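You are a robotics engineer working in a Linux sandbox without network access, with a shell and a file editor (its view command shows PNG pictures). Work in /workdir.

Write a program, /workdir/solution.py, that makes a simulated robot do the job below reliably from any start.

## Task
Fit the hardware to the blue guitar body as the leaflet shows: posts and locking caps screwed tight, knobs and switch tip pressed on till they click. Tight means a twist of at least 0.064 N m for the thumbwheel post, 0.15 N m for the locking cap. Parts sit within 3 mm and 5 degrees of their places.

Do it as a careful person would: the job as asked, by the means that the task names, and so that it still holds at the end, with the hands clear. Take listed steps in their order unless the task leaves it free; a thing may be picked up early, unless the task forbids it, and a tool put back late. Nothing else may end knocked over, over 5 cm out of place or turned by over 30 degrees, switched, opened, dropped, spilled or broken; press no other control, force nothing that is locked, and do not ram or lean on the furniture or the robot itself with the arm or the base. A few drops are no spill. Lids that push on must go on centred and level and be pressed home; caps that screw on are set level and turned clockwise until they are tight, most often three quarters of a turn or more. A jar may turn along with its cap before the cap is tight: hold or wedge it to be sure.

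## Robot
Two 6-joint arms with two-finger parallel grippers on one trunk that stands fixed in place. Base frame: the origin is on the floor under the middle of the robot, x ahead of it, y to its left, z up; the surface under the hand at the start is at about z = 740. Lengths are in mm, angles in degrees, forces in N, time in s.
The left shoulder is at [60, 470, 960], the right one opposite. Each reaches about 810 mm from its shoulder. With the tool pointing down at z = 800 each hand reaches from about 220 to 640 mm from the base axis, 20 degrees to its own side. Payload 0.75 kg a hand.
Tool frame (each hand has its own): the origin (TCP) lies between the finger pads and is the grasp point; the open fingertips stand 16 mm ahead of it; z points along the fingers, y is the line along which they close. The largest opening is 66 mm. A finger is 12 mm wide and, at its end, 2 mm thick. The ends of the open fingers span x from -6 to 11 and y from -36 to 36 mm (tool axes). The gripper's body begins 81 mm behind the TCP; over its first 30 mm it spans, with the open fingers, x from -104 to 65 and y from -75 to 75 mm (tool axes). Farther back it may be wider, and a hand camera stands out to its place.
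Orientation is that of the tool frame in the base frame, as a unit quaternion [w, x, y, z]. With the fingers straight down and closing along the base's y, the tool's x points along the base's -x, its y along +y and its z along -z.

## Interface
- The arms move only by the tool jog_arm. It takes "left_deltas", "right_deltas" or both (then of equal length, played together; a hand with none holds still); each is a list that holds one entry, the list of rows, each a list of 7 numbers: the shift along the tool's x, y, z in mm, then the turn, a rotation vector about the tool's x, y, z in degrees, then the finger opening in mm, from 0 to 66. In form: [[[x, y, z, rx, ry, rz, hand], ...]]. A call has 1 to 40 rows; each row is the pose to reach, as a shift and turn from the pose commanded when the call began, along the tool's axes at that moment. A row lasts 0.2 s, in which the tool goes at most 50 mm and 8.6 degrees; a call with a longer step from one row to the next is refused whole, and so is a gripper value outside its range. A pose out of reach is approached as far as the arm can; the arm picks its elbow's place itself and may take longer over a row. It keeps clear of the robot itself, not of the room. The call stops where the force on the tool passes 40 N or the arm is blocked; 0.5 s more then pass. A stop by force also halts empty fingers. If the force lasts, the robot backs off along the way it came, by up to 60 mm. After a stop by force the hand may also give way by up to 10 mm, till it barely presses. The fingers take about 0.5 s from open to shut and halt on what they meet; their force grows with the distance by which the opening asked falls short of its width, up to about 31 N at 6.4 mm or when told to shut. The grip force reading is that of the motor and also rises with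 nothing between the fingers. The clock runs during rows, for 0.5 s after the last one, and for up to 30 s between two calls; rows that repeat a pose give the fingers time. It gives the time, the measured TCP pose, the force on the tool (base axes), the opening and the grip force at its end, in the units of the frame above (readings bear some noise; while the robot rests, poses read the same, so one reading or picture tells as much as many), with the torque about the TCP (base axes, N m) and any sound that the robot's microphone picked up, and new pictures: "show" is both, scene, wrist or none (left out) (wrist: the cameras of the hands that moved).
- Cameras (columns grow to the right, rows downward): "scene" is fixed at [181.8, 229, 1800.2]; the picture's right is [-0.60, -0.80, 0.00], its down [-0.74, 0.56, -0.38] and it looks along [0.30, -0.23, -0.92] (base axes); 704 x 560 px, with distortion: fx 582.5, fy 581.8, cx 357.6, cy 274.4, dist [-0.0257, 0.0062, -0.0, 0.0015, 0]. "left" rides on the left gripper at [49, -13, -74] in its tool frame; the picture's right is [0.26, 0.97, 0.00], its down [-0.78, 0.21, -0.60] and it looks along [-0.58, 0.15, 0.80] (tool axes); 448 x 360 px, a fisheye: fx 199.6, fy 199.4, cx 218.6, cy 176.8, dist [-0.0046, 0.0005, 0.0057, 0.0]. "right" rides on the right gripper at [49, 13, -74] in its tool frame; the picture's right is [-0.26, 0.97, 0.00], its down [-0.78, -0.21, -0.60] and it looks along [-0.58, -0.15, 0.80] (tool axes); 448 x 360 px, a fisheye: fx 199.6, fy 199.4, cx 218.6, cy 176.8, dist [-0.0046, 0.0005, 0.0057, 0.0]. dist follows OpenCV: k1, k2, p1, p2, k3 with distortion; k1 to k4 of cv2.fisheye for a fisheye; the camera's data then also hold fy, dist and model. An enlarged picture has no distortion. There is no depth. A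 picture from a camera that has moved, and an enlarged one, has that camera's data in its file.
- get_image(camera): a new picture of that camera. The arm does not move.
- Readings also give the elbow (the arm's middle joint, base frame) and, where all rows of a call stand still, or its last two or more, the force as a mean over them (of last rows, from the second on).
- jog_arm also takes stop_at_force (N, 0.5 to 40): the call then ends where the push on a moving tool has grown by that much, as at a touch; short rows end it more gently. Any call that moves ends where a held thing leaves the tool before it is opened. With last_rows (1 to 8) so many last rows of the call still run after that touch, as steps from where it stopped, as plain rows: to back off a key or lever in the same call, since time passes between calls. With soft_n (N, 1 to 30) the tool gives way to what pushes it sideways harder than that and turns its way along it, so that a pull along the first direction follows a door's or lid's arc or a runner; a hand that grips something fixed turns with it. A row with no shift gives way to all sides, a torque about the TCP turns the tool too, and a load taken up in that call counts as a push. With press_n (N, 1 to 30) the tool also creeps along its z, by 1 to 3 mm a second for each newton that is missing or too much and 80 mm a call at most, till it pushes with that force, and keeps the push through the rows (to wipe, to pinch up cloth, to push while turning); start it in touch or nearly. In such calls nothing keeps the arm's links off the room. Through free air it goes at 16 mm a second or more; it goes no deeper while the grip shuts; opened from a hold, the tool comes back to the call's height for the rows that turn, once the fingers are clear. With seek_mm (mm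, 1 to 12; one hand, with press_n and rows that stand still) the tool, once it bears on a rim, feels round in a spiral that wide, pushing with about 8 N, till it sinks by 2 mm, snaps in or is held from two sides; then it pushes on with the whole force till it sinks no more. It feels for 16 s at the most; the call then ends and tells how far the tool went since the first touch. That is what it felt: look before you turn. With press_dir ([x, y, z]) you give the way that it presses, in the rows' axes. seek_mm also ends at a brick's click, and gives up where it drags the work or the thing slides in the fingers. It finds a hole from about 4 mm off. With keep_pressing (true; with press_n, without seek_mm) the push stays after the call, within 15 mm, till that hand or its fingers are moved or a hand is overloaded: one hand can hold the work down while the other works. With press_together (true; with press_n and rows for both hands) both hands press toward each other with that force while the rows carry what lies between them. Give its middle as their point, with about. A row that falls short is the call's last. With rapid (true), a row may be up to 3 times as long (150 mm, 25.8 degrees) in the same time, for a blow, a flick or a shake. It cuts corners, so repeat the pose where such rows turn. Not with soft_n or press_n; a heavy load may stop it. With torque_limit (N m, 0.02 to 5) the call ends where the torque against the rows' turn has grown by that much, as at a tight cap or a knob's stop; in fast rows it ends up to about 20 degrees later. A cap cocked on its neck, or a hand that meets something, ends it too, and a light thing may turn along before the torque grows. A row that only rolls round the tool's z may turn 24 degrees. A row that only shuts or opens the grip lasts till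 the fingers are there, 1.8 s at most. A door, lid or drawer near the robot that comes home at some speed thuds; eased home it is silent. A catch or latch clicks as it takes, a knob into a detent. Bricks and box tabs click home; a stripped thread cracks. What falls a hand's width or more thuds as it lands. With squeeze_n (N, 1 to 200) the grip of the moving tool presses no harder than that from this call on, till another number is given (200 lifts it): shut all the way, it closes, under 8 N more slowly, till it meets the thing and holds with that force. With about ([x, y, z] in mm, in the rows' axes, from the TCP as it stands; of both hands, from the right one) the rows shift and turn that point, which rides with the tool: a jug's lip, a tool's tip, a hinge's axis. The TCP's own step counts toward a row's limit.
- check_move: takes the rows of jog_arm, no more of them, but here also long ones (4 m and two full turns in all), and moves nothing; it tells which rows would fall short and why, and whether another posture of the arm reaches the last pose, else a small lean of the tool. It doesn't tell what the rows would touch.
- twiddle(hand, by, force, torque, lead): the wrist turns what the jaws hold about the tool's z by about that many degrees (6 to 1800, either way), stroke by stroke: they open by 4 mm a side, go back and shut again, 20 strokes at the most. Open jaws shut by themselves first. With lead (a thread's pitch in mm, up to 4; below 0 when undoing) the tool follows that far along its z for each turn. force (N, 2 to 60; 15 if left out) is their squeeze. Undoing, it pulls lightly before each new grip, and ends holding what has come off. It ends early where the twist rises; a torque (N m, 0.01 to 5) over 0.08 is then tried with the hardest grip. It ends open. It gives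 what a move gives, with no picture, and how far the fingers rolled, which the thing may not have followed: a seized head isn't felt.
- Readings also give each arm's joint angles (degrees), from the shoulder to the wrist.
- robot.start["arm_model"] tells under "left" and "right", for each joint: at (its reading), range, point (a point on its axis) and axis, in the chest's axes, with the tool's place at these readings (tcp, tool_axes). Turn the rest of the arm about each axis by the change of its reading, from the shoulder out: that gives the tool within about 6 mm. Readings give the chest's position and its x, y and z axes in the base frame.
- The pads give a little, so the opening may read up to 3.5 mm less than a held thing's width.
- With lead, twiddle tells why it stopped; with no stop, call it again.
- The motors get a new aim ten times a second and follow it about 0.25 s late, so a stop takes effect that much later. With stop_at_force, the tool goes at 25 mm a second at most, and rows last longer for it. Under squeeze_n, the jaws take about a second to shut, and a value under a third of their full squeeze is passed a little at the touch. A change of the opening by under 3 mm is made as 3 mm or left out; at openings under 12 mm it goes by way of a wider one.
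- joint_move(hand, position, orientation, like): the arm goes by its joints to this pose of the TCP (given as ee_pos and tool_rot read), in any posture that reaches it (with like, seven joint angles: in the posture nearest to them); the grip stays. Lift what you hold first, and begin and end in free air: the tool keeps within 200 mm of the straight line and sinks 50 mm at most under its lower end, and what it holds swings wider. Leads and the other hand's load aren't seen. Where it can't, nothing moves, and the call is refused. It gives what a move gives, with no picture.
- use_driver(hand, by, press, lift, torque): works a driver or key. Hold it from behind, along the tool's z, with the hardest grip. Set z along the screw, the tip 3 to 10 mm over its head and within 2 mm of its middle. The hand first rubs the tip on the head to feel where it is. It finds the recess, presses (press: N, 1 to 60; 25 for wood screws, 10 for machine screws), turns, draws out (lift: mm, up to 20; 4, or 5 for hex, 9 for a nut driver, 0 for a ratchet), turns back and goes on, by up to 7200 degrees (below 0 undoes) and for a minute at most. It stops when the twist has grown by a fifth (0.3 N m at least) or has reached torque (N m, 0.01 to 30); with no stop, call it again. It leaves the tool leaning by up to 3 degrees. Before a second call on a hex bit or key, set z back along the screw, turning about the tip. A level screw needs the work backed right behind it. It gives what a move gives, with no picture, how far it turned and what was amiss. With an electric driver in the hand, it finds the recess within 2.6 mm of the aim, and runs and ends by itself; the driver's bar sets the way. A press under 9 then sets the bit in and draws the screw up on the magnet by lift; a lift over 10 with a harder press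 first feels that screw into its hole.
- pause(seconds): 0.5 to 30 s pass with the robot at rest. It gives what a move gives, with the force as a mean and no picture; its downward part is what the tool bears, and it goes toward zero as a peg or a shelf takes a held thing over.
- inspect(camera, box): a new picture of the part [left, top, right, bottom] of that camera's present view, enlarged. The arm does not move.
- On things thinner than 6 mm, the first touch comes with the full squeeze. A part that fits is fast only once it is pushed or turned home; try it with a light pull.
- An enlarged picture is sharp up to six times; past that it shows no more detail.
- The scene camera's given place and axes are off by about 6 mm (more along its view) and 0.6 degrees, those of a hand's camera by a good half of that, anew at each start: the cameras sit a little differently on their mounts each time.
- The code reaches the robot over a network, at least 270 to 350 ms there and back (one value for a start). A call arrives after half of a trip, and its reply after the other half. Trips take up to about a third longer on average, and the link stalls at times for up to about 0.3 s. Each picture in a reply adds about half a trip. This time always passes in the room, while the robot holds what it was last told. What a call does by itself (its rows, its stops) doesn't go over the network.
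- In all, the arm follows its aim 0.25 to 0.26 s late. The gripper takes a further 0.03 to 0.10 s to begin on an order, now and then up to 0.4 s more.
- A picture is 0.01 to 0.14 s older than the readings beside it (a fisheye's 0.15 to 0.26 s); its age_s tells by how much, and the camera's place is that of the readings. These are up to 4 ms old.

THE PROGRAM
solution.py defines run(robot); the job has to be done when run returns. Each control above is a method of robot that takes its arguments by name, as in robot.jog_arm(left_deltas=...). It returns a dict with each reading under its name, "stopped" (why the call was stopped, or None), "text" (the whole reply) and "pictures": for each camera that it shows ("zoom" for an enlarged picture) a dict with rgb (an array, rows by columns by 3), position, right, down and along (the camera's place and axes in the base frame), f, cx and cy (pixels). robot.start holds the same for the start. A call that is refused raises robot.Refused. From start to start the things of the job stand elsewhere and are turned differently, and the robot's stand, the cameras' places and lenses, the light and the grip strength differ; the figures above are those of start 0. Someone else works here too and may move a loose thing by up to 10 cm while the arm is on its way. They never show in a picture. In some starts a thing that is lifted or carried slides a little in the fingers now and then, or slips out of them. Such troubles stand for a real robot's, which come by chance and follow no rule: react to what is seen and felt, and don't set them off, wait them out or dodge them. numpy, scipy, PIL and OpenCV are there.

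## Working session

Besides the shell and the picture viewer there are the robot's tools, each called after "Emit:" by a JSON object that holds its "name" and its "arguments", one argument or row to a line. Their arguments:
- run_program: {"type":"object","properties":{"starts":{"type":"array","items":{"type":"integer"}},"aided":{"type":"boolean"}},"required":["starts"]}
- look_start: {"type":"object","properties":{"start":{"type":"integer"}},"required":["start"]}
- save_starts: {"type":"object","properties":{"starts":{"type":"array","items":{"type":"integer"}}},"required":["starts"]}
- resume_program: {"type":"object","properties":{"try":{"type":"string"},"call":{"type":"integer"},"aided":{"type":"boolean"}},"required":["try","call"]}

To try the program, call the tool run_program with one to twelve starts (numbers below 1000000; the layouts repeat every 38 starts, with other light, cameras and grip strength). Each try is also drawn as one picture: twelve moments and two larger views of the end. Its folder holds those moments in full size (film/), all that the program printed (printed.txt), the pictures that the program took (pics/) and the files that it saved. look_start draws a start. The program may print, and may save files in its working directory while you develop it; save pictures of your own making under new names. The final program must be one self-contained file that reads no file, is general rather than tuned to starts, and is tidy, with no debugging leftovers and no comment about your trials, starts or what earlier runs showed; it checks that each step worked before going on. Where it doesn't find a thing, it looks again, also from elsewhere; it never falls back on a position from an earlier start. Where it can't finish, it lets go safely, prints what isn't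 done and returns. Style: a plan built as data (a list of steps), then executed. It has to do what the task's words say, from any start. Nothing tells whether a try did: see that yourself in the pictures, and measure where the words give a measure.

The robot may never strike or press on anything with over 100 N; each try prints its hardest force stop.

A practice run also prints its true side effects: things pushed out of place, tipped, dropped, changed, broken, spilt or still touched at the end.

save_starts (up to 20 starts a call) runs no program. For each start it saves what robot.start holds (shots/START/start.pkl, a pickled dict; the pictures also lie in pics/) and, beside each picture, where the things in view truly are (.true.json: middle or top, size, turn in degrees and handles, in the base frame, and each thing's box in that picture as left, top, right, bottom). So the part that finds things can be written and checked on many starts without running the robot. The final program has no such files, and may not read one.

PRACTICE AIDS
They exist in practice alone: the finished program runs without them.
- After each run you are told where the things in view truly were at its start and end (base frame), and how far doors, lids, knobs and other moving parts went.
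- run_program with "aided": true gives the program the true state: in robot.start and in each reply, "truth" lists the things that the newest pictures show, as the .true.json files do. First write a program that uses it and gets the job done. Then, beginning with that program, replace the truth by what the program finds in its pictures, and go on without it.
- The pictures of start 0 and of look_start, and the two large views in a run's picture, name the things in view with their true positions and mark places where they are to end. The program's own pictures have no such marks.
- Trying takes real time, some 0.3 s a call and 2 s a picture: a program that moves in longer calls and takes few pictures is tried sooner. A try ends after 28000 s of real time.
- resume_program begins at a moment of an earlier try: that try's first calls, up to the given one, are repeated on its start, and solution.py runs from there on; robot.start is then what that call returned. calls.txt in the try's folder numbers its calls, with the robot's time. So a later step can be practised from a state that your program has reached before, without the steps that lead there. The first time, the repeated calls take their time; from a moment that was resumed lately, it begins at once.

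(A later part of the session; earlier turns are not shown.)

```bash
cd /workdir && cat s/i_plan.py s/h_bench.py s/f_kinematics.py
```

```text
# ------------------------------------------------------------------ planning

Grasps = namedtuple('Grasps', 'tools widths costs')          # tool poses in the part's frame
Transfer = namedtuple('Transfer', 'hand grasp width opening source target final')
GAP = 3.0            # between a part and each open finger
SET_DOWN_COST = 4.0
SKEWS = list(itertools.product((0, 10, -10, 20, -20, 30, -30), (0, 8, -8, 16, -16)))      # yaw, roll
TILTS = [turn(45 * X), turn(60 * Y)]        # a part that is let go at such a tilt falls upright


def opening_for(width):
    """The opening with which the fingers pass a width. They cannot stop at a narrower one than 12 mm."""
    return np.clip(width + 2 * GAP, 12.4, 66)


@functools.cache
def grasps_of(kind):
    """Every way to pinch a part, with a cost that grows as the pads cover less of it."""
    tools, widths, costs, surface = [], [], [], Shape(kind.pieces, spacing=2).points
    for axis, width, half, low, high, offset, toll in kind.grips:
        up = X if axis[2] else Z
        along, middle = np.cross(axis, up), axis * offset + up * (low + high) / 2
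        face = np.array([a * along + z * up for a in np.arange(-half, half + 0.1) if abs(a) < 12
                         for z in np.arange(low + 0.25, high, 0.5)])
        fingers, covers = gripper_shape(opening_for(width)), []
        for lean, side in itertools.product(np.arange(0, 360, 7.5), (1, -1)):
            ahead = turn(axis * lean) @ -up
            rotation = np.c_[np.cross(side * axis, ahead), side * axis, ahead]
            for depth, shift in itertools.product((-3, -1.5, 0, 1.5, 3, 5), (-2, 0, 2)):
                tips = middle + depth * ahead + shift * rotation[:, 0]
                across, behind = abs((tips - face) @ rotation[:, 0]), (tips - face) @ ahead
                cover = (ramp(behind, 0.3, 2.5) * ramp(behind, 14, 6) * ramp(across, 6.5, 3)).sum()
                tools.append(pose(tips - rotation @ PINCH, rotation))
                clear = not fingers.contains(apply(inverse(tools[-1]), surface), 1.2).any()
                covers.append(clear * cover * (1 - 0.03 * abs(shift)))
        widths += [width] * len(covers)
        shares = np.array(covers) / max(covers)
        costs += [*np.where(shares > 0.3, 2 * (1 - shares) + toll, np.inf)]
    good = np.isfinite(costs)
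    return Grasps(np.array(tools)[good], np.array(widths)[good], np.array(costs)[good])


def lies_round(kind, place):
    """Whether a round part lies on its side."""
    return kind.round and abs(place[2, 2]) < np.cos(np.radians(35))


def alike(kind, place):
    """The poses in which a part lies just as it does in this one."""
    if lies_round(kind, place):
        side = unit(np.cross(Z, place[:3, 2]))
        place = pose(place[:3, 3], np.c_[np.cross(side, place[:3, 2]), side, place[:3, 2]])
    step = 15 if kind.round and not lies_round(kind, place) else 180
    return [place @ pose(rotation=turn(Z * angle)) for angle in range(0, 360, step)]


def nearest_alike(kind, place, other):
    """Of the poses in which a part looks the same, the one nearest to another."""
    relative = place[:3, :3].T @ other[:3, :3]
    angle = np.degrees(np.arctan2(relative[1, 0] - relative[0, 1], relative[0, 0] + relative[1, 1]))
    return place @ pose(rotation=turn(Z * (angle if kind.round else 180 * round(angle / 180))))


class Station:
    """A place where a part lies or could be put, and what each hand's grasps cost there.

    skews: turns by which the fingers may meet the part askew; it gives way as they shut.
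    watched: whether the hand's camera needs a good view of it.
    slack: how much farther than usual the tool may lean.
    """

    def __init__(self, kind, place, hands, grasps, toll=0.0, skews=((0, 0),), watched=False, slack=0):
        middle, rolls = apply(place, kind.middle), lies_round(kind, place)
        axis = 1.75 * Z if rolls else X
        self.places = np.array([moved_about(other @ moved_about(np.eye(4), kind.middle, np.r_[0, 0, 0, axis * roll]),
                                            middle, np.r_[0, 0, 0, Z * yaw])
                                for other in alike(kind, place) for yaw, roll in skews])
        askew = np.resize(np.abs(skews) @ [1 / 15, 0 if rolls else 1 / 6], len(self.places))[:, None]
        self.grasps, self.checked = grasps, False
        self.openings = opening_for(grasps.widths + 6 * np.ceil(askew).clip(0, 2))
        tools = self.places[:, None] @ grasps.tools
        lean = np.degrees(np.arccos(np.clip(-tools[..., 2, 2], -1, 1)))
        self.usable = (lean < 60 + slack) & (abs(tools[..., 2, 1]) < 0.5 + slack / 100)
        self.tools = tools[self.usable]
        self.costs = np.full((len(hands), *lean.shape), np.inf)
        for costs, hand in zip(self.costs, hands):
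            joints, strain = hand.model.strain(self.tools)
            twist = np.nan_to_num(abs(joints[:, [3, 5]])).sum(axis=1)
            slant = np.degrees(np.arccos(unit((self.tools @ hand.model.mount)[:, :3, 3] - place[:3, 3])[:, 2]))
            costs[self.usable] = (toll + strain + (lean[self.usable] / 60) ** 2 + twist / 600
                                  + 0.3 * ramp(slant, 45, 80) + 1.4 * watched * ramp(slant, 25, 80))
        self.costs += askew * (1 if kind.large else 3)

    def check(self, obstacles):
        """Add what the surroundings cost. This is slow, so it is done only for promising stations."""
        openings = self.openings[self.usable]
        reached, added = np.isfinite(self.costs[:, self.usable]).any(axis=0), np.zeros(len(openings))
        for opening in set(openings):
            chosen = np.flatnonzero(reached & (openings == opening))
            for batch in np.array_split(chosen, len(chosen) // 1000 + 1):
                added[batch] = obstacles.tightness(self.tools[batch], opening)
        self.costs[:, self.usable] += added
        self.checked = True
        return self

    def best(self, hand_number=0, grasp_number=0):
        """The part's pose and the fingers' opening that suit a hand and a grasp best."""
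        number = self.costs[hand_number, :, grasp_number].argmin()
        return self.places[number], self.openings[number, grasp_number]


def resting_stations(kind, rests, obstacles, hands, grasps, slack=0):
    """Roomy places to set a part down, on the mat or the body: handy ones for each hand, and some for all."""
    grid = np.mgrid[-170:170:8, -430:430:8].reshape(2, -1).T
    stations = []
    for level, toll in ((MAT, 0), (0, 1.5)):
        bare = (abs(obstacles.relief.heights - level) < 0.01) & ((BODY_FACE.heights == 0) | (level == MAT))
        room = Relief(cv2.distanceTransform(bare.astype(np.uint8), cv2.DIST_L2, 3))
        points = grid[room.at(grid) > 10]
        ranges = np.array([norm(points - hand.model.shoulder[:2, 3], axis=1) for hand in hands])
        for rest in rests:
            for heading in kind.headings(rest, 30):
                outline = apply(kind.resting(rest, heading, np.zeros(2), 0), kind.shape.points[::7])[:, :2]
                spare = room.at(points[:, None] + outline).min(axis=1)
                for reach in [*abs(ranges - 420)] * (level == MAT) + [ranges.max(axis=0)] * 2:
                    costs = np.where(spare > 5, reach / 50 + 4 * ramp(spare, 45, 5), np.inf)
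                    if np.isfinite(costs).any():
                        best = costs.argmin()
                        stations.append(Station(kind, kind.resting(rest, heading, points[best], level), hands, grasps,
                                                toll / 2 + ramp(spare[best], 30, 5), slack=slack))
                        spare[norm(points - points[best], axis=1) < 50] = 0
    return stations


def cheapest_route(source, stops, targets):
    """The stations on the cheapest way from the source to any target, and the first leg's hand and grasp."""
    stations, ends = [source, *stops, *targets], 1 + len(stops)
    costs = np.array([(station.costs.min(axis=1) + station.grasps.costs / 2).ravel() for station in stations])
    remaining = np.full(len(stations), np.inf)
    for _ in range(5):
        remaining[0], remaining[ends:] = np.inf, 0
        onward = costs + remaining[:, None]
        totals = costs + onward.min(axis=0)
        choices = totals.argmin(axis=1)
        remaining, following = totals.min(axis=1) + SET_DOWN_COST, onward.argmin(axis=0)[choices]
    route = [following[0]] if np.isfinite(remaining[0]) else []
    while route and route[-1] < ends and len(route) < 6:
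        route.append(following[route[-1]])
    return [stations[index] for index in route], divmod(choices[0], len(source.grasps.costs))


def first_transfer(source, stops, targets, hands, obstacles, final):
    """The first leg of the cheapest route that the surroundings allow, if there is one."""
    route, leg = cheapest_route(source, stops, targets)
    while unchecked := [station for station in route if not station.checked]:
        for station in unchecked:
            station.check(obstacles)
        route, leg = cheapest_route(source, stops, targets)
    if not route:
        return None
    place, opening = source.best(*leg)
    return Transfer(hands[leg[0]], source.grasps.tools[leg[1]], source.grasps.widths[leg[1]], opening, place,
                    route[0].best(*leg)[0], final and len(route) == 1)


def plan(part, goal, hands, obstacles):
    """The first of the transfers that take a part to its goal, by way of set-downs if need be. None if there are none."""
    kind, grasps = part.kind, grasps_of(part.kind)
    source = Station(kind, part.pose, hands, grasps).check(obstacles)
    if (source.costs.min(axis=1) + grasps.costs).min() > 6:
        source = Station(kind, part.pose, hands, grasps, skews=SKEWS).check(obstacles)
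    target = Station(kind, goal, hands, grasps, watched=True).check(obstacles)
    direct = (source.costs.min(axis=1) + target.costs.min(axis=1) + grasps.costs).min()
    roundabout = direct > source.costs.min() + target.costs.min() + SET_DOWN_COST
    stops = resting_stations(kind, kind.steady_rests, obstacles, hands, grasps) if roundabout else []
    transfer = first_transfer(source, stops, [target], hands, obstacles, True)
    if transfer is None and part.pose[2, 2] < 0.5 and kind.large:
        stops = resting_stations(kind, [part.pose[:3, :3]], obstacles, hands, grasps)
        tilted = resting_stations(kind, TILTS, obstacles, hands, grasps, slack=25)
        transfer = first_transfer(source, stops, tilted, hands, obstacles, False)
    return transfer


def best_stroke(kind, place, hands, obstacles):
    """A hand, and the tool poses along which it turns a round part clockwise about its axis the farthest."""
    grip, leans = kind.grips[0], np.arange(-45, 46, 5)
    grasps = np.array([pose((4 * sine, 0, 0.75 * grip.low + 0.25 * grip.high + 5 * abs(sine)), pointing(0, lean)) @ pose(-PINCH)
                       for lean, sine in zip(leans, np.sin(np.radians(leans)))])
    tools = place @ np.array([pose(rotation=turn(-Z * angle)) for angle in range(0, 360, 5)]) @ grasps[:, None]
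    roomy, choices = obstacles.tightness(tools, opening_for(grip.width)) < 6, []
    for hand in hands:
        joints, strain = hand.model.strain(tools)
        onward = roomy & np.isfinite(strain) & (abs(np.roll(joints, -1, axis=1) - joints) < 20).all(axis=2)
        lengths = np.zeros(onward.shape, int)
        for _ in range(37):
            lengths = onward * (1 + np.roll(lengths, -1, axis=1))
        scores = np.log(lengths + 0.1) - (leans[:, None] / 55) ** 2
        grasp, first = np.unravel_index(scores.argmax(), scores.shape)
        choices.append((scores.max(), hand, np.roll(tools[grasp], -first, axis=0)[:lengths[grasp, first]]))
    _, hand, stroke = max(choices, key=lambda choice: choice[0])
    if len(stroke) < 5:
        raise Trouble('no hand can turn it')
    return hand, stroke


def best_press(point, hands, obstacles, idle):
    """A hand, and the most upright tool pose at which its shut fingertips rest on a point."""
    tools, choices = np.tile(np.eye(4), (len(STANCES), 1, 1)), []
    edges = PINCH - X * 20 * STANCES[:, 2, :1].clip(-0.2, 0.2)
    tools[:, :3, :3], tools[:, :3, 3] = STANCES, point - np.einsum('nij,nj->ni', STANCES, edges)
    costs = obstacles.tightness(tools, 0) + 30 * (1 + STANCES[:, 2, 2])
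    for hand in hands:
        joints, strain = hand.model.strain(tools)
        totals = costs + strain + (hand in idle) + np.nan_to_num(abs(joints - hand.joints)).max(axis=1) / 120
        choices.append((totals.min(), len(choices), hand, tools[totals.argmin()]))
    cost, _, hand, tool = min(choices)
    if np.isinf(cost):
        raise Trouble('no hand can press on it')
    return hand, tool


class Bench:
    """What is known of the things on the bench."""

    def __init__(self):
        self.loose, self.fitted = [], []
        self.leaflet, self.leaflet_width = pose((190, 0, 0)), 1.8
        self.platform = -240

    def screens(self, without=None):
        """What may hide the body's landmarks from a camera."""
        return [(part.kind.screen, part.pose, 1) for part in self.fitted if part.kind.shape is not without]

    def note(self, parts):
        """Add loose parts, in place of those that were thought to lie there."""
        def displaces(part, other):
            if part.kind.resembles(other.kind):
                return norm(middle_of(other) - middle_of(part)) < 7
            back = inverse(part.pose)
            return other.kind.radius < part.kind.radius and part.kind.screen.hides(
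                apply(back, [middle_of(other)]), apply(back, middle_of(other) - 99 * Z), 1)[0]

        for part in parts:
            self.loose = [other for other in self.loose if not displaces(part, other)] + [part]

    def mate(self, part=None):
        """Note the one part that is on its place but not yet fitted, or that there is none."""
        self.loose = [other for other in self.loose if not other.mated] + [part] * (part is not None)
        return part

    def of_kind(self, kind):
        return [part for part in self.loose if part.kind is kind]

    def forget(self, part):
        self.loose = [other for other in self.loose if other is not part]

    def solids(self, heeded=lambda part: True):
        return FITTINGS + [apply(part.pose, piece) for part in self.loose + self.fitted if heeded(part)
                           for piece in part.kind.pieces]

    def obstacles(self, without=None):
        relief = Relief(GROUND.heights)
        for solid in self.solids(lambda part: part is not without):
            relief.add(solid)
        for back in range(-4, 145, 4):
            half = 212 * self.leaflet_width + 6
            relief.add(apply(self.leaflet, oblong(90, half, TABLE + 1.8 * (back + 8), (back + 90, 0))))
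        relief.add(oblong(200, 700, 45, (self.platform - 200, 0)))
        relief.add(oblong(700, 50, 600, (0, WALL - 50)))
        return Obstacles(relief)


class Obstacles:
    """Tells how much room a gripper has."""

    def __init__(self, relief):
        self.relief, self.near, self.wary, self.wide = relief, *(relief.widened(margin) for margin in (1, 3, 9))

    def clearance(self, relief, tools, points):
        points = np.swapaxes(tools[..., :3, :3].astype(np.float32) @ points.T.astype(np.float32)
                             + tools[..., :3, 3:].astype(np.float32), -1, -2)
        return (points[..., 2] - relief.at(points)).min(axis=-1)

    def tightness(self, tools, opening):
        """How tight it is around the gripper at each pose; infinite if it touches something."""
        fingers = finger_points(opening)
        least = np.minimum(self.clearance(self.near, tools, fingers), self.clearance(self.wide, tools, HOUSING) - 3)
        costs = 0.6 * ramp(least, 2, 0.4) + (self.clearance(self.wary, tools, fingers) < 0) + (least < 0.4) * (6 - 2 * least)
        return np.where(least > -1.5, costs, np.inf)

    def headroom(self, tools, opening, load=np.zeros((0, 3))):
        """How high the gripper and its load are over everything near them."""
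        return self.clearance(self.wide, tools, np.vstack([finger_points(opening)[::2], HOUSING, load]))

    def in_sight(self, eyes, point):
        """Whether nothing rises into the lines from a point to the eyes."""
        lines = point + unit(eyes - point)[..., None, :] * np.geomspace(22, 250, 24)[:, None]
        return (lines[..., 2] > self.wary.at(lines)).all(axis=-1)

# ---------------------------------------------------------------- kinematics

SIDES = {'left': -1, 'right': 1}
JOINT_AXES = np.array([Z, Y, Y, Z, Y, Z])
LINKS = np.array([[0, 0, 0], [59.55, 0, 300], [0, 0, 300], [0, 0, 0], [0, 0, 0], [0, 0, 199.74]])
JOINT_RANGE = np.array([[-150, -95, 20, -160, 12, -168], [150, 66, 168, 160, 120, 168]])
LONGEST_SPAN = 592
MOUNTS = {'left': pose((48.63, -12.85, -73.8), turn((-31.18, -23.96, 72.45))),
          'right': pose((48.63, 12.85, -73.8), turn((-25.72, -33.37, 100.82)))}


def chain(joints):
    """The joints' axes and origins and the tool's pose, seen from the shoulder."""
    rotation, place, axes, origins = np.eye(3), np.zeros(3), [], []
    for angle, axis, link in zip(joints, JOINT_AXES, LINKS):
        axes.append(rotation @ axis)
        origins.append(place)
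        rotation = rotation @ turn(axis * angle)
        place = place + rotation @ link
    return np.array(axes), np.array(origins), pose(place, rotation)


def forward(joints):
    return chain(joints)[2]


def span_of(tools):
    """How far the wrist is from the shoulder."""
    return norm(tools[..., :3, 3] - LINKS[5, 2] * tools[..., :3, 2], axis=-1)


def backward(tools):
    """The joint angles for tool poses seen from the shoulder; NaN beyond the arm's reach."""
    wrist = tools[..., :3, 3] - LINKS[5, 2] * tools[..., :3, 2]
    upper, lower, span = norm(LINKS[1]), norm(LINKS[2]), span_of(tools)
    span = np.where((span > 10) & (span < upper + lower), span, np.nan)
    crank = np.arctan2(LINKS[1, 0], LINKS[1, 2])
    waist = np.arctan2(wrist[..., 1], wrist[..., 0])
    shoulder = np.arccos(wrist[..., 2] / span) - np.arccos((upper ** 2 + span ** 2 - lower ** 2) / (2 * upper * span))
    elbow = np.arccos((span ** 2 - upper ** 2 - lower ** 2) / (2 * upper * lower))
    cos, sin, cos_pitch, sin_pitch = np.cos(waist), np.sin(waist), np.cos(shoulder + elbow), np.sin(shoulder + elbow)
    forearm = np.stack([cos * cos_pitch, sin * cos_pitch, -sin_pitch, -sin, cos, 0 * cos,
                        cos * sin_pitch, sin * sin_pitch, cos_pitch], axis=-1).reshape(*cos.shape, 3, 3)
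    rest = np.moveaxis(forearm @ tools[..., :3, :3], (-2, -1), (0, 1))
    return np.degrees(np.stack([waist, shoulder - crank, elbow + crank, np.arctan2(rest[1, 2], rest[0, 2]),
                                np.arccos(rest[2, 2].clip(-1, 1)), np.arctan2(rest[2, 1], -rest[2, 0])], axis=-1))


def jacobian(joints):
    """The tool's shift and turn for one degree of each joint."""
    axes, origins, tool = chain(joints)
    return np.vstack([np.radians(np.cross(axes, tool[:3, 3] - origins)).T, axes.T])


def weight_on(joints):
    """Gravity's torque about each joint, roughly in N m."""
    axes, origins, tool = chain(joints)
    centres = np.array([0.65 * origins[2], (origins[2] + origins[3]) / 2, apply(tool, (-15, 0, -110))])
    carried = np.array([[1, 1, 1], [1, 1, 1], [0, 1, 1], [0, 0, 1], [0, 0, 1], [0, 0, 1]])
    levers = carried @ centres - carried.sum(axis=1, keepdims=True) * origins
    return (axes[:, 1] * levers[:, 0] - axes[:, 0] * levers[:, 1]) / 100


class Calibration:
    """Where a hand and its camera truly are, as learnt from pictures of known shapes."""

    SHIFT, OFFSET, FLEX, MOUNT = slice(0, 3), slice(3, 9), slice(9, 15), slice(15, 21)
    SPREAD = np.r_[70, 70, 4, 2, 0.7, 0.8, 3, 3, 3, 1e-3, 0.05, 0.1, 0.3, 0.3, 0.3, 3.5, 3.5, 4, 0.3, 0.3, 0.3]
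    PLAY = np.r_[0.35, 0.35, 0.35, 0.1, 0.1, 0.1]

    def __init__(self, side, shoulder):
        self.side, self.nominal = side, shoulder
        self.errors, self.sightings = np.zeros(len(self.SPREAD)), []
        self.covariance = np.diag(self.SPREAD ** 2)

    @property
    def shoulder(self):
        return pose(self.errors[self.SHIFT]) @ self.nominal

    @property
    def mount(self):
        return moved(MOUNTS[self.side], self.errors[self.MOUNT])

    def bend(self, joints):
        return self.errors[self.OFFSET] + self.errors[self.FLEX] * weight_on(joints)

    def tool(self, joints):
        return self.shoulder @ forward(joints + self.bend(joints))

    def camera(self, joints):
        return self.tool(joints) @ self.mount

    def joints(self, tool):
        """The joint readings at which the tool truly has this pose."""
        true = backward(inverse(self.shoulder) @ tool)
        return true if np.isnan(true[0]) else true - self.bend(true - self.errors[self.OFFSET])

    def strain(self, tools):
        """The rough joint readings for many tool poses, and how awkward each pose is; infinite out of reach."""
        tools = inverse(self.shoulder) @ tools
        joints, span = backward(tools) - self.errors[self.OFFSET], span_of(tools)
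        room = np.minimum(joints - JOINT_RANGE[0], JOINT_RANGE[1] - joints).min(axis=-1)
        return joints, np.where((room > 0) & (span < LONGEST_SPAN), ramp(span, 560, 600) ** 2 + ramp(room, 15, 0), np.inf)

    def note(self, joints, seen, information):
        """Add a shape's pose as the camera saw it: the body's, or with no joints the fingers'."""
        self.sightings.append((joints, seen, information))

    def misfits(self, errors):
        self.errors = errors
        rows = [errors / self.SPREAD]
        for joints, seen, information in self.sightings:
            camera = self.mount if joints is None else self.camera(joints)
            rows.append(information @ change_to(np.eye(4), camera @ seen))
        return np.concatenate(rows)

    def solve(self):
        result = least_squares(self.misfits, self.errors, x_scale=self.SPREAD, loss='soft_l1', f_scale=2, max_nfev=12)
        self.errors, self.covariance = result.x, np.linalg.inv(result.jac.T @ result.jac)

    def weigh(self, found, eye, play):
        """The weights for a fit's misfit, allowing for the play of the arm."""
        covariance = np.linalg.inv(found.information / 4 + np.eye(6) * 1e-4) + spread_about(pose(eye), np.eye(4), play)
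        return np.linalg.cholesky(np.linalg.inv(covariance)).T
```

```bash
cd /workdir && cat s/j_look.py s/d_view.py
```

```text
# ------------------------------------------------------------------- looking

SIGHT = unit((-0.15, 0, 1))        # a line of sight that passes the fingers, in the tool's frame
STANCES = np.array([pointing(heading, lean) for heading in range(0, 360, 15) for lean in range(-42, 60, 10)])
CALIBRATION_POSES = [(60, 150, 0, 0), (70, 95, 80, 10), (20, 110, 150, -25), (90, 135, -75, 15), (30, 95, -140, -30),
                     (150, 110, 0, 35), (120, 185, 0, -20), (10, 85, 20, 40)]     # back, up, heading, lean
SURVEY_POINTS = [(x, y) for y in (335, -345) for x in (-115, 25, 165)]
INNER_POINTS = [(0, 110), (0, -100), (-150, 0), (170, 0), (-130, 170), (170, 170), (-130, -180), (170, -180)]
OUTER_POINTS = [(x, side * y) for side in (1, -1) for x, y in ((280, 230), (280, 410), (90, 490), (-100, 490))]
HUNTING_GROUNDS = SURVEY_POINTS + INNER_POINTS + OUTER_POINTS
NOOKS = np.array([(0, 0, 12), (0, -88, 12), (0, 70, 12), (0, -157, -10)], float)      # where a survey sees too little


class Lookout:
    """Moves the hands about the bench and looks at it."""

    def __init__(self, robot):
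        self.bench, self.hands = Bench(), [Hand(robot, side) for side in SIDES]
        self.bench.platform = 190 + self.hands[0].model.shoulder[0, 3] - 60
        self.out, self.looks = list(self.hands), []

    def idle(self):
        return [hand for hand in self.hands if hand not in self.out]

    def park(self, hand):
        self.out.remove(hand)
        self.carry(hand, hand.model.shoulder @ Hand.HOME)

    def travel(self, hand, tool, **options):
        """Take a hand to a pose. The other hand withdraws first."""
        for other in [other for other in self.out if other is not hand]:
            self.park(other)
        self.out = [hand]
        self.carry(hand, tool, **options)

    def carry(self, hand, tool, **options):
        """Move a hand over the bench; after a stop, higher and more slowly. It opens only where there is room."""
        if options.get('opening', 0) > hand.opening:
            room = self.bench.obstacles().headroom(hand.tool, options['opening'])
            if room < 3:
                hand.move(*hand.line_to(lifted(hand.tool, min(6 - room, 40))), speed=0.6)
        for speed, margin in ((1, 12), (0.5, 30), (0.3, 60)):
            if hand.move(*self.way(hand, tool, max(hand.width, options.get('opening', 0)), margin), speed=speed, **options):
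                return
        raise Trouble(f'the {hand.side} arm is held up on its way')

    def way(self, hand, tool, opening, margin):
        """Joint waypoints on the lowest level at which the gripper and its load pass over everything."""
        obstacles, start, goal = self.bench.obstacles(), hand.tool, hand.within_reach(tool)
        load = apply(hand.hold.seat, hand.hold.kind.shape.points[::12]) if hand.hold else np.zeros((0, 3))
        for level in np.r_[-100, np.arange(-20, 260, 20)]:
            ends = [hand.within_reach(raised(end, max(level - end[2, 3], 0))) for end in (start, tool)]
            between = np.linspace(*ends, int(abs(ends[1] - ends[0]).max() / 1.5) + 2) + hand.model.bend(goal)
            tools = hand.model.shoulder @ np.array([forward(joints) for joints in between])
            away = np.min([norm(tools[:, :2, 3] - end[:2, 3], axis=1) + 60 * norm(tools[:, :3, :2] - end[:3, :2], axis=(1, 2))
                           for end in (start, tool)], axis=0) > 6
            if (obstacles.headroom(tools[away], opening, load) > margin).all():
                break
        return [joints for joints, end in zip(ends, (start, tool)) if level > end[2, 3]] + [goal]

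    def prepare(self):
        """Calibrate both hands, find the leaflet and take stock of the parts."""
        left, right = self.hands
        views = self.calibrate(right)
        left.model.errors[left.model.SHIFT] = right.model.errors[right.model.SHIFT]
        views += self.calibrate(left)
        self.bench.platform = 130 + left.model.shoulder[0, 3]
        leaflet, score = find_leaflet(views)
        if score > 0.6:
            self.bench.leaflet, self.bench.leaflet_width = leaflet, 1
        for point in SURVEY_POINTS:
            self.survey(point)

    def calibrate(self, hand):
        """Learn where the hand truly is from pictures of the body and of its own fingers."""
        model, views = hand.model, []
        for back, height, heading, lean in CALIBRATION_POSES:
            outward = unit(-model.shoulder[:3, 3] * [1, 1, 0])
            tool = pose(Z * height - outward * back, pointing(bearing(outward) - heading * SIDES[hand.side], lean))
            joints = hand.within_reach(tool)
            if (joints < JOINT_RANGE[0]).any() or (joints > JOINT_RANGE[1]).any():
                continue
            self.travel(hand, tool, show='wrist', opening=66)
            view, place = hand.view_of(hand.reply['pictures'][hand.side], []), np.eye(4)
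            if len(views) < 3:
                view.use(blueness(view.rgb) * 100)
                place = fit([view], BODY, find_body(view)[0], [30, 30, 10, 5, 5, 5], 30).pose
                view.use(view.rgb)
            found = fit([view], BODY, place, [30, 30, 10, 5, 5, 5], 8)
            if found.score > 0.45 and found.seen > 25:
                model.note(view.joints, inverse(view.camera) @ found.pose, model.weigh(found, view.eye, model.PLAY))
                model.solve()
                views.append(view)
        if len(views) < 5:
            raise Trouble(f'the {hand.side} camera does not find the guitar body')
        self.find_fingers(hand)
        for view in views:
            view.camera, view.screens = model.camera(view.joints), [(gripper_shape(66), model.tool(view.joints), 3)]
        hand.tint = tint_of(views)
        for view in views:
            view.tint = hand.tint
        return views

    def find_fingers(self, hand):
        hand.grip(24)
        view = hand.zoom(apply(hand.tool, ball(PINCH - 8 * Z, 24)), detail=10)
        view.camera, view.screens = hand.model.mount, []
        spread = np.diag([0.1, 0.1, 0.6, 0.15, 0.15, 0.4]) ** 2
        spread[:3, :3] += hand.model.covariance[hand.model.MOUNT, hand.model.MOUNT][:3, :3]
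        found = fit([view], fingertips(hand.width), np.eye(4), 4 * spread, 20)
        if found.score > 0.4:
            play = np.r_[0.1, 0.1, 0.6, 0.3, 0.3, 0.5]
            hand.model.note(None, inverse(view.camera) @ found.pose, hand.model.weigh(found, view.eye, play))
            hand.model.solve()

    def look_at(self, point, distance, slant):
        """Bring a hand to where it sees a point, from another direction than in earlier looks."""
        obstacles, choices, sights = self.bench.obstacles(), [], STANCES @ SIGHT
        stale = sum(4 * ramp(norm(sights - sight, axis=1), 0.7, 0.2) for at, sight in self.looks if norm(at - point) < 60)
        for hand, further in itertools.product(self.hands, (1, 1.3, 1.7)):
            tools, eyes = np.tile(np.eye(4), (len(STANCES), 1, 1)), point - distance * further * sights
            tools[:, :3, :3], tools[:, :3, 3] = STANCES, eyes - STANCES @ hand.model.mount[:3, 3]
            joints, costs = hand.model.strain(tools)
            costs += (abs(np.degrees(np.arccos(-sights[:, 2])) - slant) / 20 + 4 * (further - 1) + 2 * (hand not in self.out)
                      + np.nan_to_num(abs(joints - hand.joints)).max(axis=1) / 60 + 5 * ~obstacles.in_sight(eyes, point))
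            costs = np.where(obstacles.headroom(tools, 66) > 12, costs + stale, np.inf)
            choices.append((costs.min(), len(choices), hand, tools[costs.argmin()]))
        cost, _, hand, tool = min(choices)
        if np.isinf(cost):
            raise Trouble('no camera can get near')
        self.travel(hand, tool, opening=66)
        self.looks.append((point, tool[:3, :3] @ SIGHT))
        return hand

    def picture(self, hand, point, radius, kind=None):
        """A classified view of a point's surroundings from where the hand is, for all parts or for one kind."""
        view = hand.zoom(ball(point, radius), [(LEAFLET_SHAPE, self.bench.leaflet, 8)])
        if kind is None:
            classify(view, self.bench.solids())
        else:
            single_out(view, kind, self.bench.solids(lambda part: kind.shares_hue(part.kind)))
        return view

    def survey(self, point):
        """Look over the surroundings of a point, and take note of the parts that were not known. Gives the view."""
        point = np.array([*point[:2], GROUND.at(point)], float)
        hand = self.look_at(point, 250, 22)
        wide = self.picture(hand, point, 135)
        tried = [middle_of(part) for part in self.bench.loose if not part.kind.large]
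        hide(wide, self.bench.solids(), 4)
        large = find_parts([wide], large=True)
        self.bench.note(large)
        for part in large:
            with contextlib.suppress(Trouble):
                self.look_again(hand, part)
        while spots := [spot for pixel, size, _, whole in patches(wide) for spot in [wide.on_level(pixel, MAT + 5)]
                        if (whole or size < 30) and size < 60 and all(norm(spot - other) > 12 for other in tried)
                        and angle_between(wide.eye - spot, Z) < 50]:
            tried.append(spots[0])
            self.bench.note(find_parts([self.picture(hand, spots[0], 40), wide], large=False))
        return wide

    def look_again(self, hand, part):
        """Bring what is known of a loose part up to date. Gives it as it lies now, and the view.

        The better it was seen before, the better another pose has to match to take its place.
        """
        kind, middle = part.kind, middle_of(part)
        self.bench.forget(part)
        view = self.picture(hand, middle, kind.radius + 18, kind if part.studied else None)
        if part.studied:
            found = fit([view], kind.shape, part.pose, [1.5, 1.5, 1, 2, 2, 3], reach_for(kind, part.pose, view))
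            best = rated(kind, found, [view])._replace(studied=True)
        else:
            same = refine(kind, part.pose, [view])
            other = best_of(search(rival, [view], view.project(middle), 10) for rival in KINDS if kind.resembles(rival))
            best = other if other.score > max(same.score, (same.score + part.score) / 2) + 0.06 else same
        seen = best.score > (0.3 if part.studied else 0.45)
        self.bench.note([best] * int(seen))
        if not seen or best.kind is not kind:
            raise Trouble('it is not where it was')
        return best, view

    def study(self, kind, point, reach):
        """Look closely, from two sides, for a part in any pose; it may lie on or against something.

        Takes note of the best match of that kind or of one like it, and gives it if it is good.
        """
        hand = self.look_at(point, 125 + 1.5 * kind.radius, 10)
        first = self.picture(hand, point, kind.radius + reach, kind)
        guesses = loose_guesses(kind, first, point, reach)
        if not guesses or guesses[0].score < 0.35:
            return None
        point = middle_of(guesses[0])
        views = [first, self.picture(self.look_at(point, 125 + 1.5 * kind.radius, 35), point, kind.radius + 25, kind)]
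        own = triangulated(guesses, views)
        others = [triangulated(loose_guesses(rival, first, middle_of(own), 8), views) for rival in kind.rivals()]
        best = best_of([own, *filter(None, others)])
        if best.score < 0.47:
            return None
        self.bench.note([best])
        return best

    def suspects(self, kind, view, point):
        """What may yet be a part of a kind around a surveyed point: weak matches, doubtful rivals and nooks."""
        weak = [match_patch(kind, [view], *patch[:3]) for patch in patches(view)]
        weak = sorted([part for part in weak if part.score > 0.3], key=lambda part: -part.score)[:2]
        doubtful = [part for part in self.bench.loose if part.kind in kind.rivals() and part.score < 0.62]
        nooks = [Found(kind, pose(nook - kind.middle), 0) for nook in NOOKS]
        return weak + [part for part in doubtful + nooks if norm(middle_of(part)[:2] - point[:2]) < 105]

    def hunt(self, kind, points, afresh=False):
        """Look around one point after another until one more part of a kind is known, and studied.

        afresh: whether to forget first what was thought to lie there.
        """
        known, tried = self.bench.of_kind(kind), []
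        for point in np.array(points, float):
            self.bench.loose = [part for part in self.bench.loose if not afresh or norm(middle_of(part)[:2] - point[:2]) > 70]
            with contextlib.suppress(Trouble):
                view = self.survey(point)
                new = [part for part in self.bench.of_kind(kind) if not any(part is other for other in known)]
                for suspect in new + [part for part in self.suspects(kind, view, point)
                                      if all(norm(middle_of(part) - other) > 12 for other in tried)]:
                    tried.append(middle_of(suspect))
                    self.bench.forget(suspect)
                    if not self.study(kind, tried[-1], 22 if suspect.score else 50):
                        self.bench.note([suspect] * int(suspect.score > 0.55 or suspect.kind is not kind))
                    if len(self.bench.of_kind(kind)) > len(known):
                        return

# -------------------------------------------------------------------- vision

Fit = namedtuple('Fit', 'pose score information seen')
Edges = namedtuple('Edges', 'points pixels normals slopes weights outward')


def shrunk(picture, factor):
    """An enlarged picture at a coarser scale."""
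    size = 4 * round(len(picture['rgb']) * min(factor, 1) / 4)
    factor = size / len(picture['rgb'])
    return {**picture, 'rgb': cv2.resize(picture['rgb'], (size, size), interpolation=cv2.INTER_AREA), 'f': picture['f'] * factor,
            'cx': (picture['cx'] + 0.5) * factor - 0.5, 'cy': (picture['cy'] + 0.5) * factor - 0.5}


class View:
    """A picture, the pose of its camera, and the shapes that stand in the way."""

    def __init__(self, picture, camera, screens=(), tint=0.0):
        self.rgb, self.camera, self.screens, self.tint = picture['rgb'], camera, list(screens), tint
        self.focal = np.array([picture['f'], picture.get('fy', picture['f'])])
        self.centre = np.array([picture['cx'], picture['cy']])
        self.fisheye = picture.get('model') == 'fisheye'
        self.bend = np.r_[picture['dist'][::-1], 1] if self.fisheye else None
        self.size = np.array(self.rgb.shape[1::-1])
        self.use(self.rgb)

    def use(self, image):
        """Take the edges from this image."""
        image = cv2.GaussianBlur(np.atleast_3d(image).astype(np.float32), (0, 0), 0.8)
        self.slope = [cv2.Sobel(image, cv2.CV_32F, *axis, scale=1 / 8) for axis in ((1, 0), (0, 1))]
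        self.grain = 1.5 + 3 * np.median(norm(np.dstack(self.slope), axis=2))

    @property
    def eye(self):
        return self.camera[:3, 3]

    def project(self, points):
        local = apply(inverse(self.camera), points)
        side, ahead = local[..., :2], local[..., 2:]
        if self.fisheye:
            angle = np.arctan2(norm(side, axis=-1, keepdims=True), ahead)
            return unit(side) * angle * np.polyval(self.bend, angle ** 2) * self.focal + self.centre
        return side / np.maximum(ahead, 1e-3) * self.focal + self.centre

    def rays(self, pixels):
        side = (np.asarray(pixels, float) - self.centre) / self.focal
        ahead = np.ones_like(side[..., :1])
        if self.fisheye:
            angle = spread = norm(side, axis=-1, keepdims=True)
            for _ in range(4):
                angle = spread / np.polyval(self.bend, angle ** 2)
            side, ahead = unit(side) * np.sin(angle), np.cos(angle)
        return unit(np.concatenate([side, ahead], axis=-1)) @ self.camera[:3, :3].T

    def on_level(self, pixels, z):
        rays = self.rays(pixels)
        return self.eye + rays * (z - self.eye[2]) / np.minimum(rays[..., 2:], -1e-3)

    def sample(self, image, points):
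        """The values of an image of this view at the points."""
        columns, rows = np.clip(self.project(points) + 0.5, 0, self.size - 1).astype(int).T
        return image[rows, columns]

    def shows(self, points, border=3):
        """Which of the points lie in the picture with nothing in front of them."""
        pixels = self.project(points)
        shown = ((pixels > border) & (pixels < self.size - 1 - border)).all(axis=1)
        if self.fisheye:
            shown &= norm(pixels - self.centre, axis=1) < 1.05 * self.focal[0]
        for shape, place, margin in self.screens:
            back = inverse(place)
            shown[shown] = ~shape.hides(apply(back, points[shown]), apply(back, self.eye), margin)
        return shown

    def edges_of(self, shape, place):
        """Where the shape's edges would lie in the picture, and how they move with it."""
        seen, silhouette = shape.visible_edges(apply(inverse(place), self.eye))
        points = apply(place, shape.points[seen])
        shown = self.shows(points)
        seen, points = seen[shown], points[shown]
        pixels, *shifted = self.project(points + 0.01 * np.eye(4, 3, -1)[:, None])
        rates = np.stack(shifted - pixels, axis=-1) / 0.01
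        steps = np.einsum('nij,nj->ni', rates, shape.steps[seen] @ place[:3, :3].T)
        normals = unit(steps[:, ::-1] * [1, -1])
        slopes = np.einsum('ni,nij->nj', normals, rates)
        outward = np.sign((slopes * ((shape.left + shape.right)[seen] @ place[:3, :3].T)).sum(axis=1))
        return Edges(points, pixels, normals, slopes, np.minimum(norm(steps, axis=1) / 4, 1),
                     outward * silhouette[shown])

    def edges_near(self, edges, reach):
        """The offsets and strengths of the picture's edges across each expected one."""
        offsets = np.arange(-np.ceil(reach) - 1, np.ceil(reach) + 2)
        where = (edges.pixels[:, None] + offsets[:, None] * edges.normals[:, None]).astype(np.float32)
        dx, dy = (np.atleast_3d(cv2.remap(slope, where, None, cv2.INTER_LINEAR)) for slope in self.slope)
        nx, ny = edges.normals.T[:, :, None, None]
        across, along = norm(dx * nx + dy * ny, axis=2), norm(dx * ny - dy * nx, axis=2)
        before, here, after = across[:, :-2], across[:, 1:-1], across[:, 2:]
        peak = (here > before) & (here >= after)
        clean = (np.maximum(here - along[:, 1:-1], 0) / self.grain) ** 2
        shift = 0.5 * (before - after) / np.minimum(before - 2 * here + after, -1e-6)
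        return offsets[1:-1] + shift * peak, peak * clean / (1 + clean)


def fit(views, shape, start, spread, reach, expected=None):
    """The pose near the start at which the shape's edges match the pictures best.

    spread: the standard deviations (or covariance) of the pose about the expected one.
    reach: how many pixels off the edges may be at the start.
    """
    expected = start if expected is None else expected
    prior = np.diag([*np.ones(6), 1 / 0.4, shape.radius / 0.3]) ** 2     # also unknown: the blur's width, the exact size
    prior[:6, :6] = np.linalg.inv(np.diag(np.square(spread)) if np.ndim(spread) == 1 else spread)
    place, looks = start, np.zeros(2)
    while True:
        reach = max(reach, 3)
        sampled = [(view, view.edges_of(shape, place)) for view in views]
        sampled = [(edges, *view.edges_near(edges, reach)) for view, edges in sampled if len(edges.points)]
        if not sampled:
            return Fit(place, 0.0, np.zeros((6, 6)), 0.0)
        edges = Edges(*map(np.concatenate, zip(*[sample[0] for sample in sampled])))
        offsets, strengths = (np.vstack([sample[k] for sample in sampled]) for k in (1, 2))
        rates = np.c_[edges.slopes, np.radians(np.cross(edges.points - place[:3, 3], edges.slopes)), edges.outward,
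                      ((edges.points - apply(place, shape.points.mean(axis=0))) * edges.slopes).sum(axis=1)]
        pull = prior @ np.r_[change_to(expected, place), 0, 0]
        change = np.r_[np.zeros(6), looks]
        for width in np.geomspace(reach / 2.2, reach / 4.5, 5):
            match = strengths * np.exp(-0.5 * ((offsets - (rates @ change)[:, None]) / width) ** 2)
            share = match / (match.sum(axis=1, keepdims=True) + 0.15) * edges.weights[:, None] / width ** 2
            information = rates.T @ (rates * share.sum(axis=1, keepdims=True))
            change = np.linalg.solve(information + prior, rates.T @ (share * offsets).sum(axis=1) + pull)
        place, looks = moved(place, change[:6]), change[6:]
        if reach == 3:
            break
        reach /= 1.7
    match = strengths * np.exp(-0.5 * (offsets - (rates @ change)[:, None]) ** 2)
    information = information[:6, :6] - information[:6, 6:] @ np.linalg.solve((information + prior)[6:, 6:], information[6:, :6])
    return Fit(place, np.average(match.max(axis=1), weights=edges.weights), information, edges.weights.sum())
```

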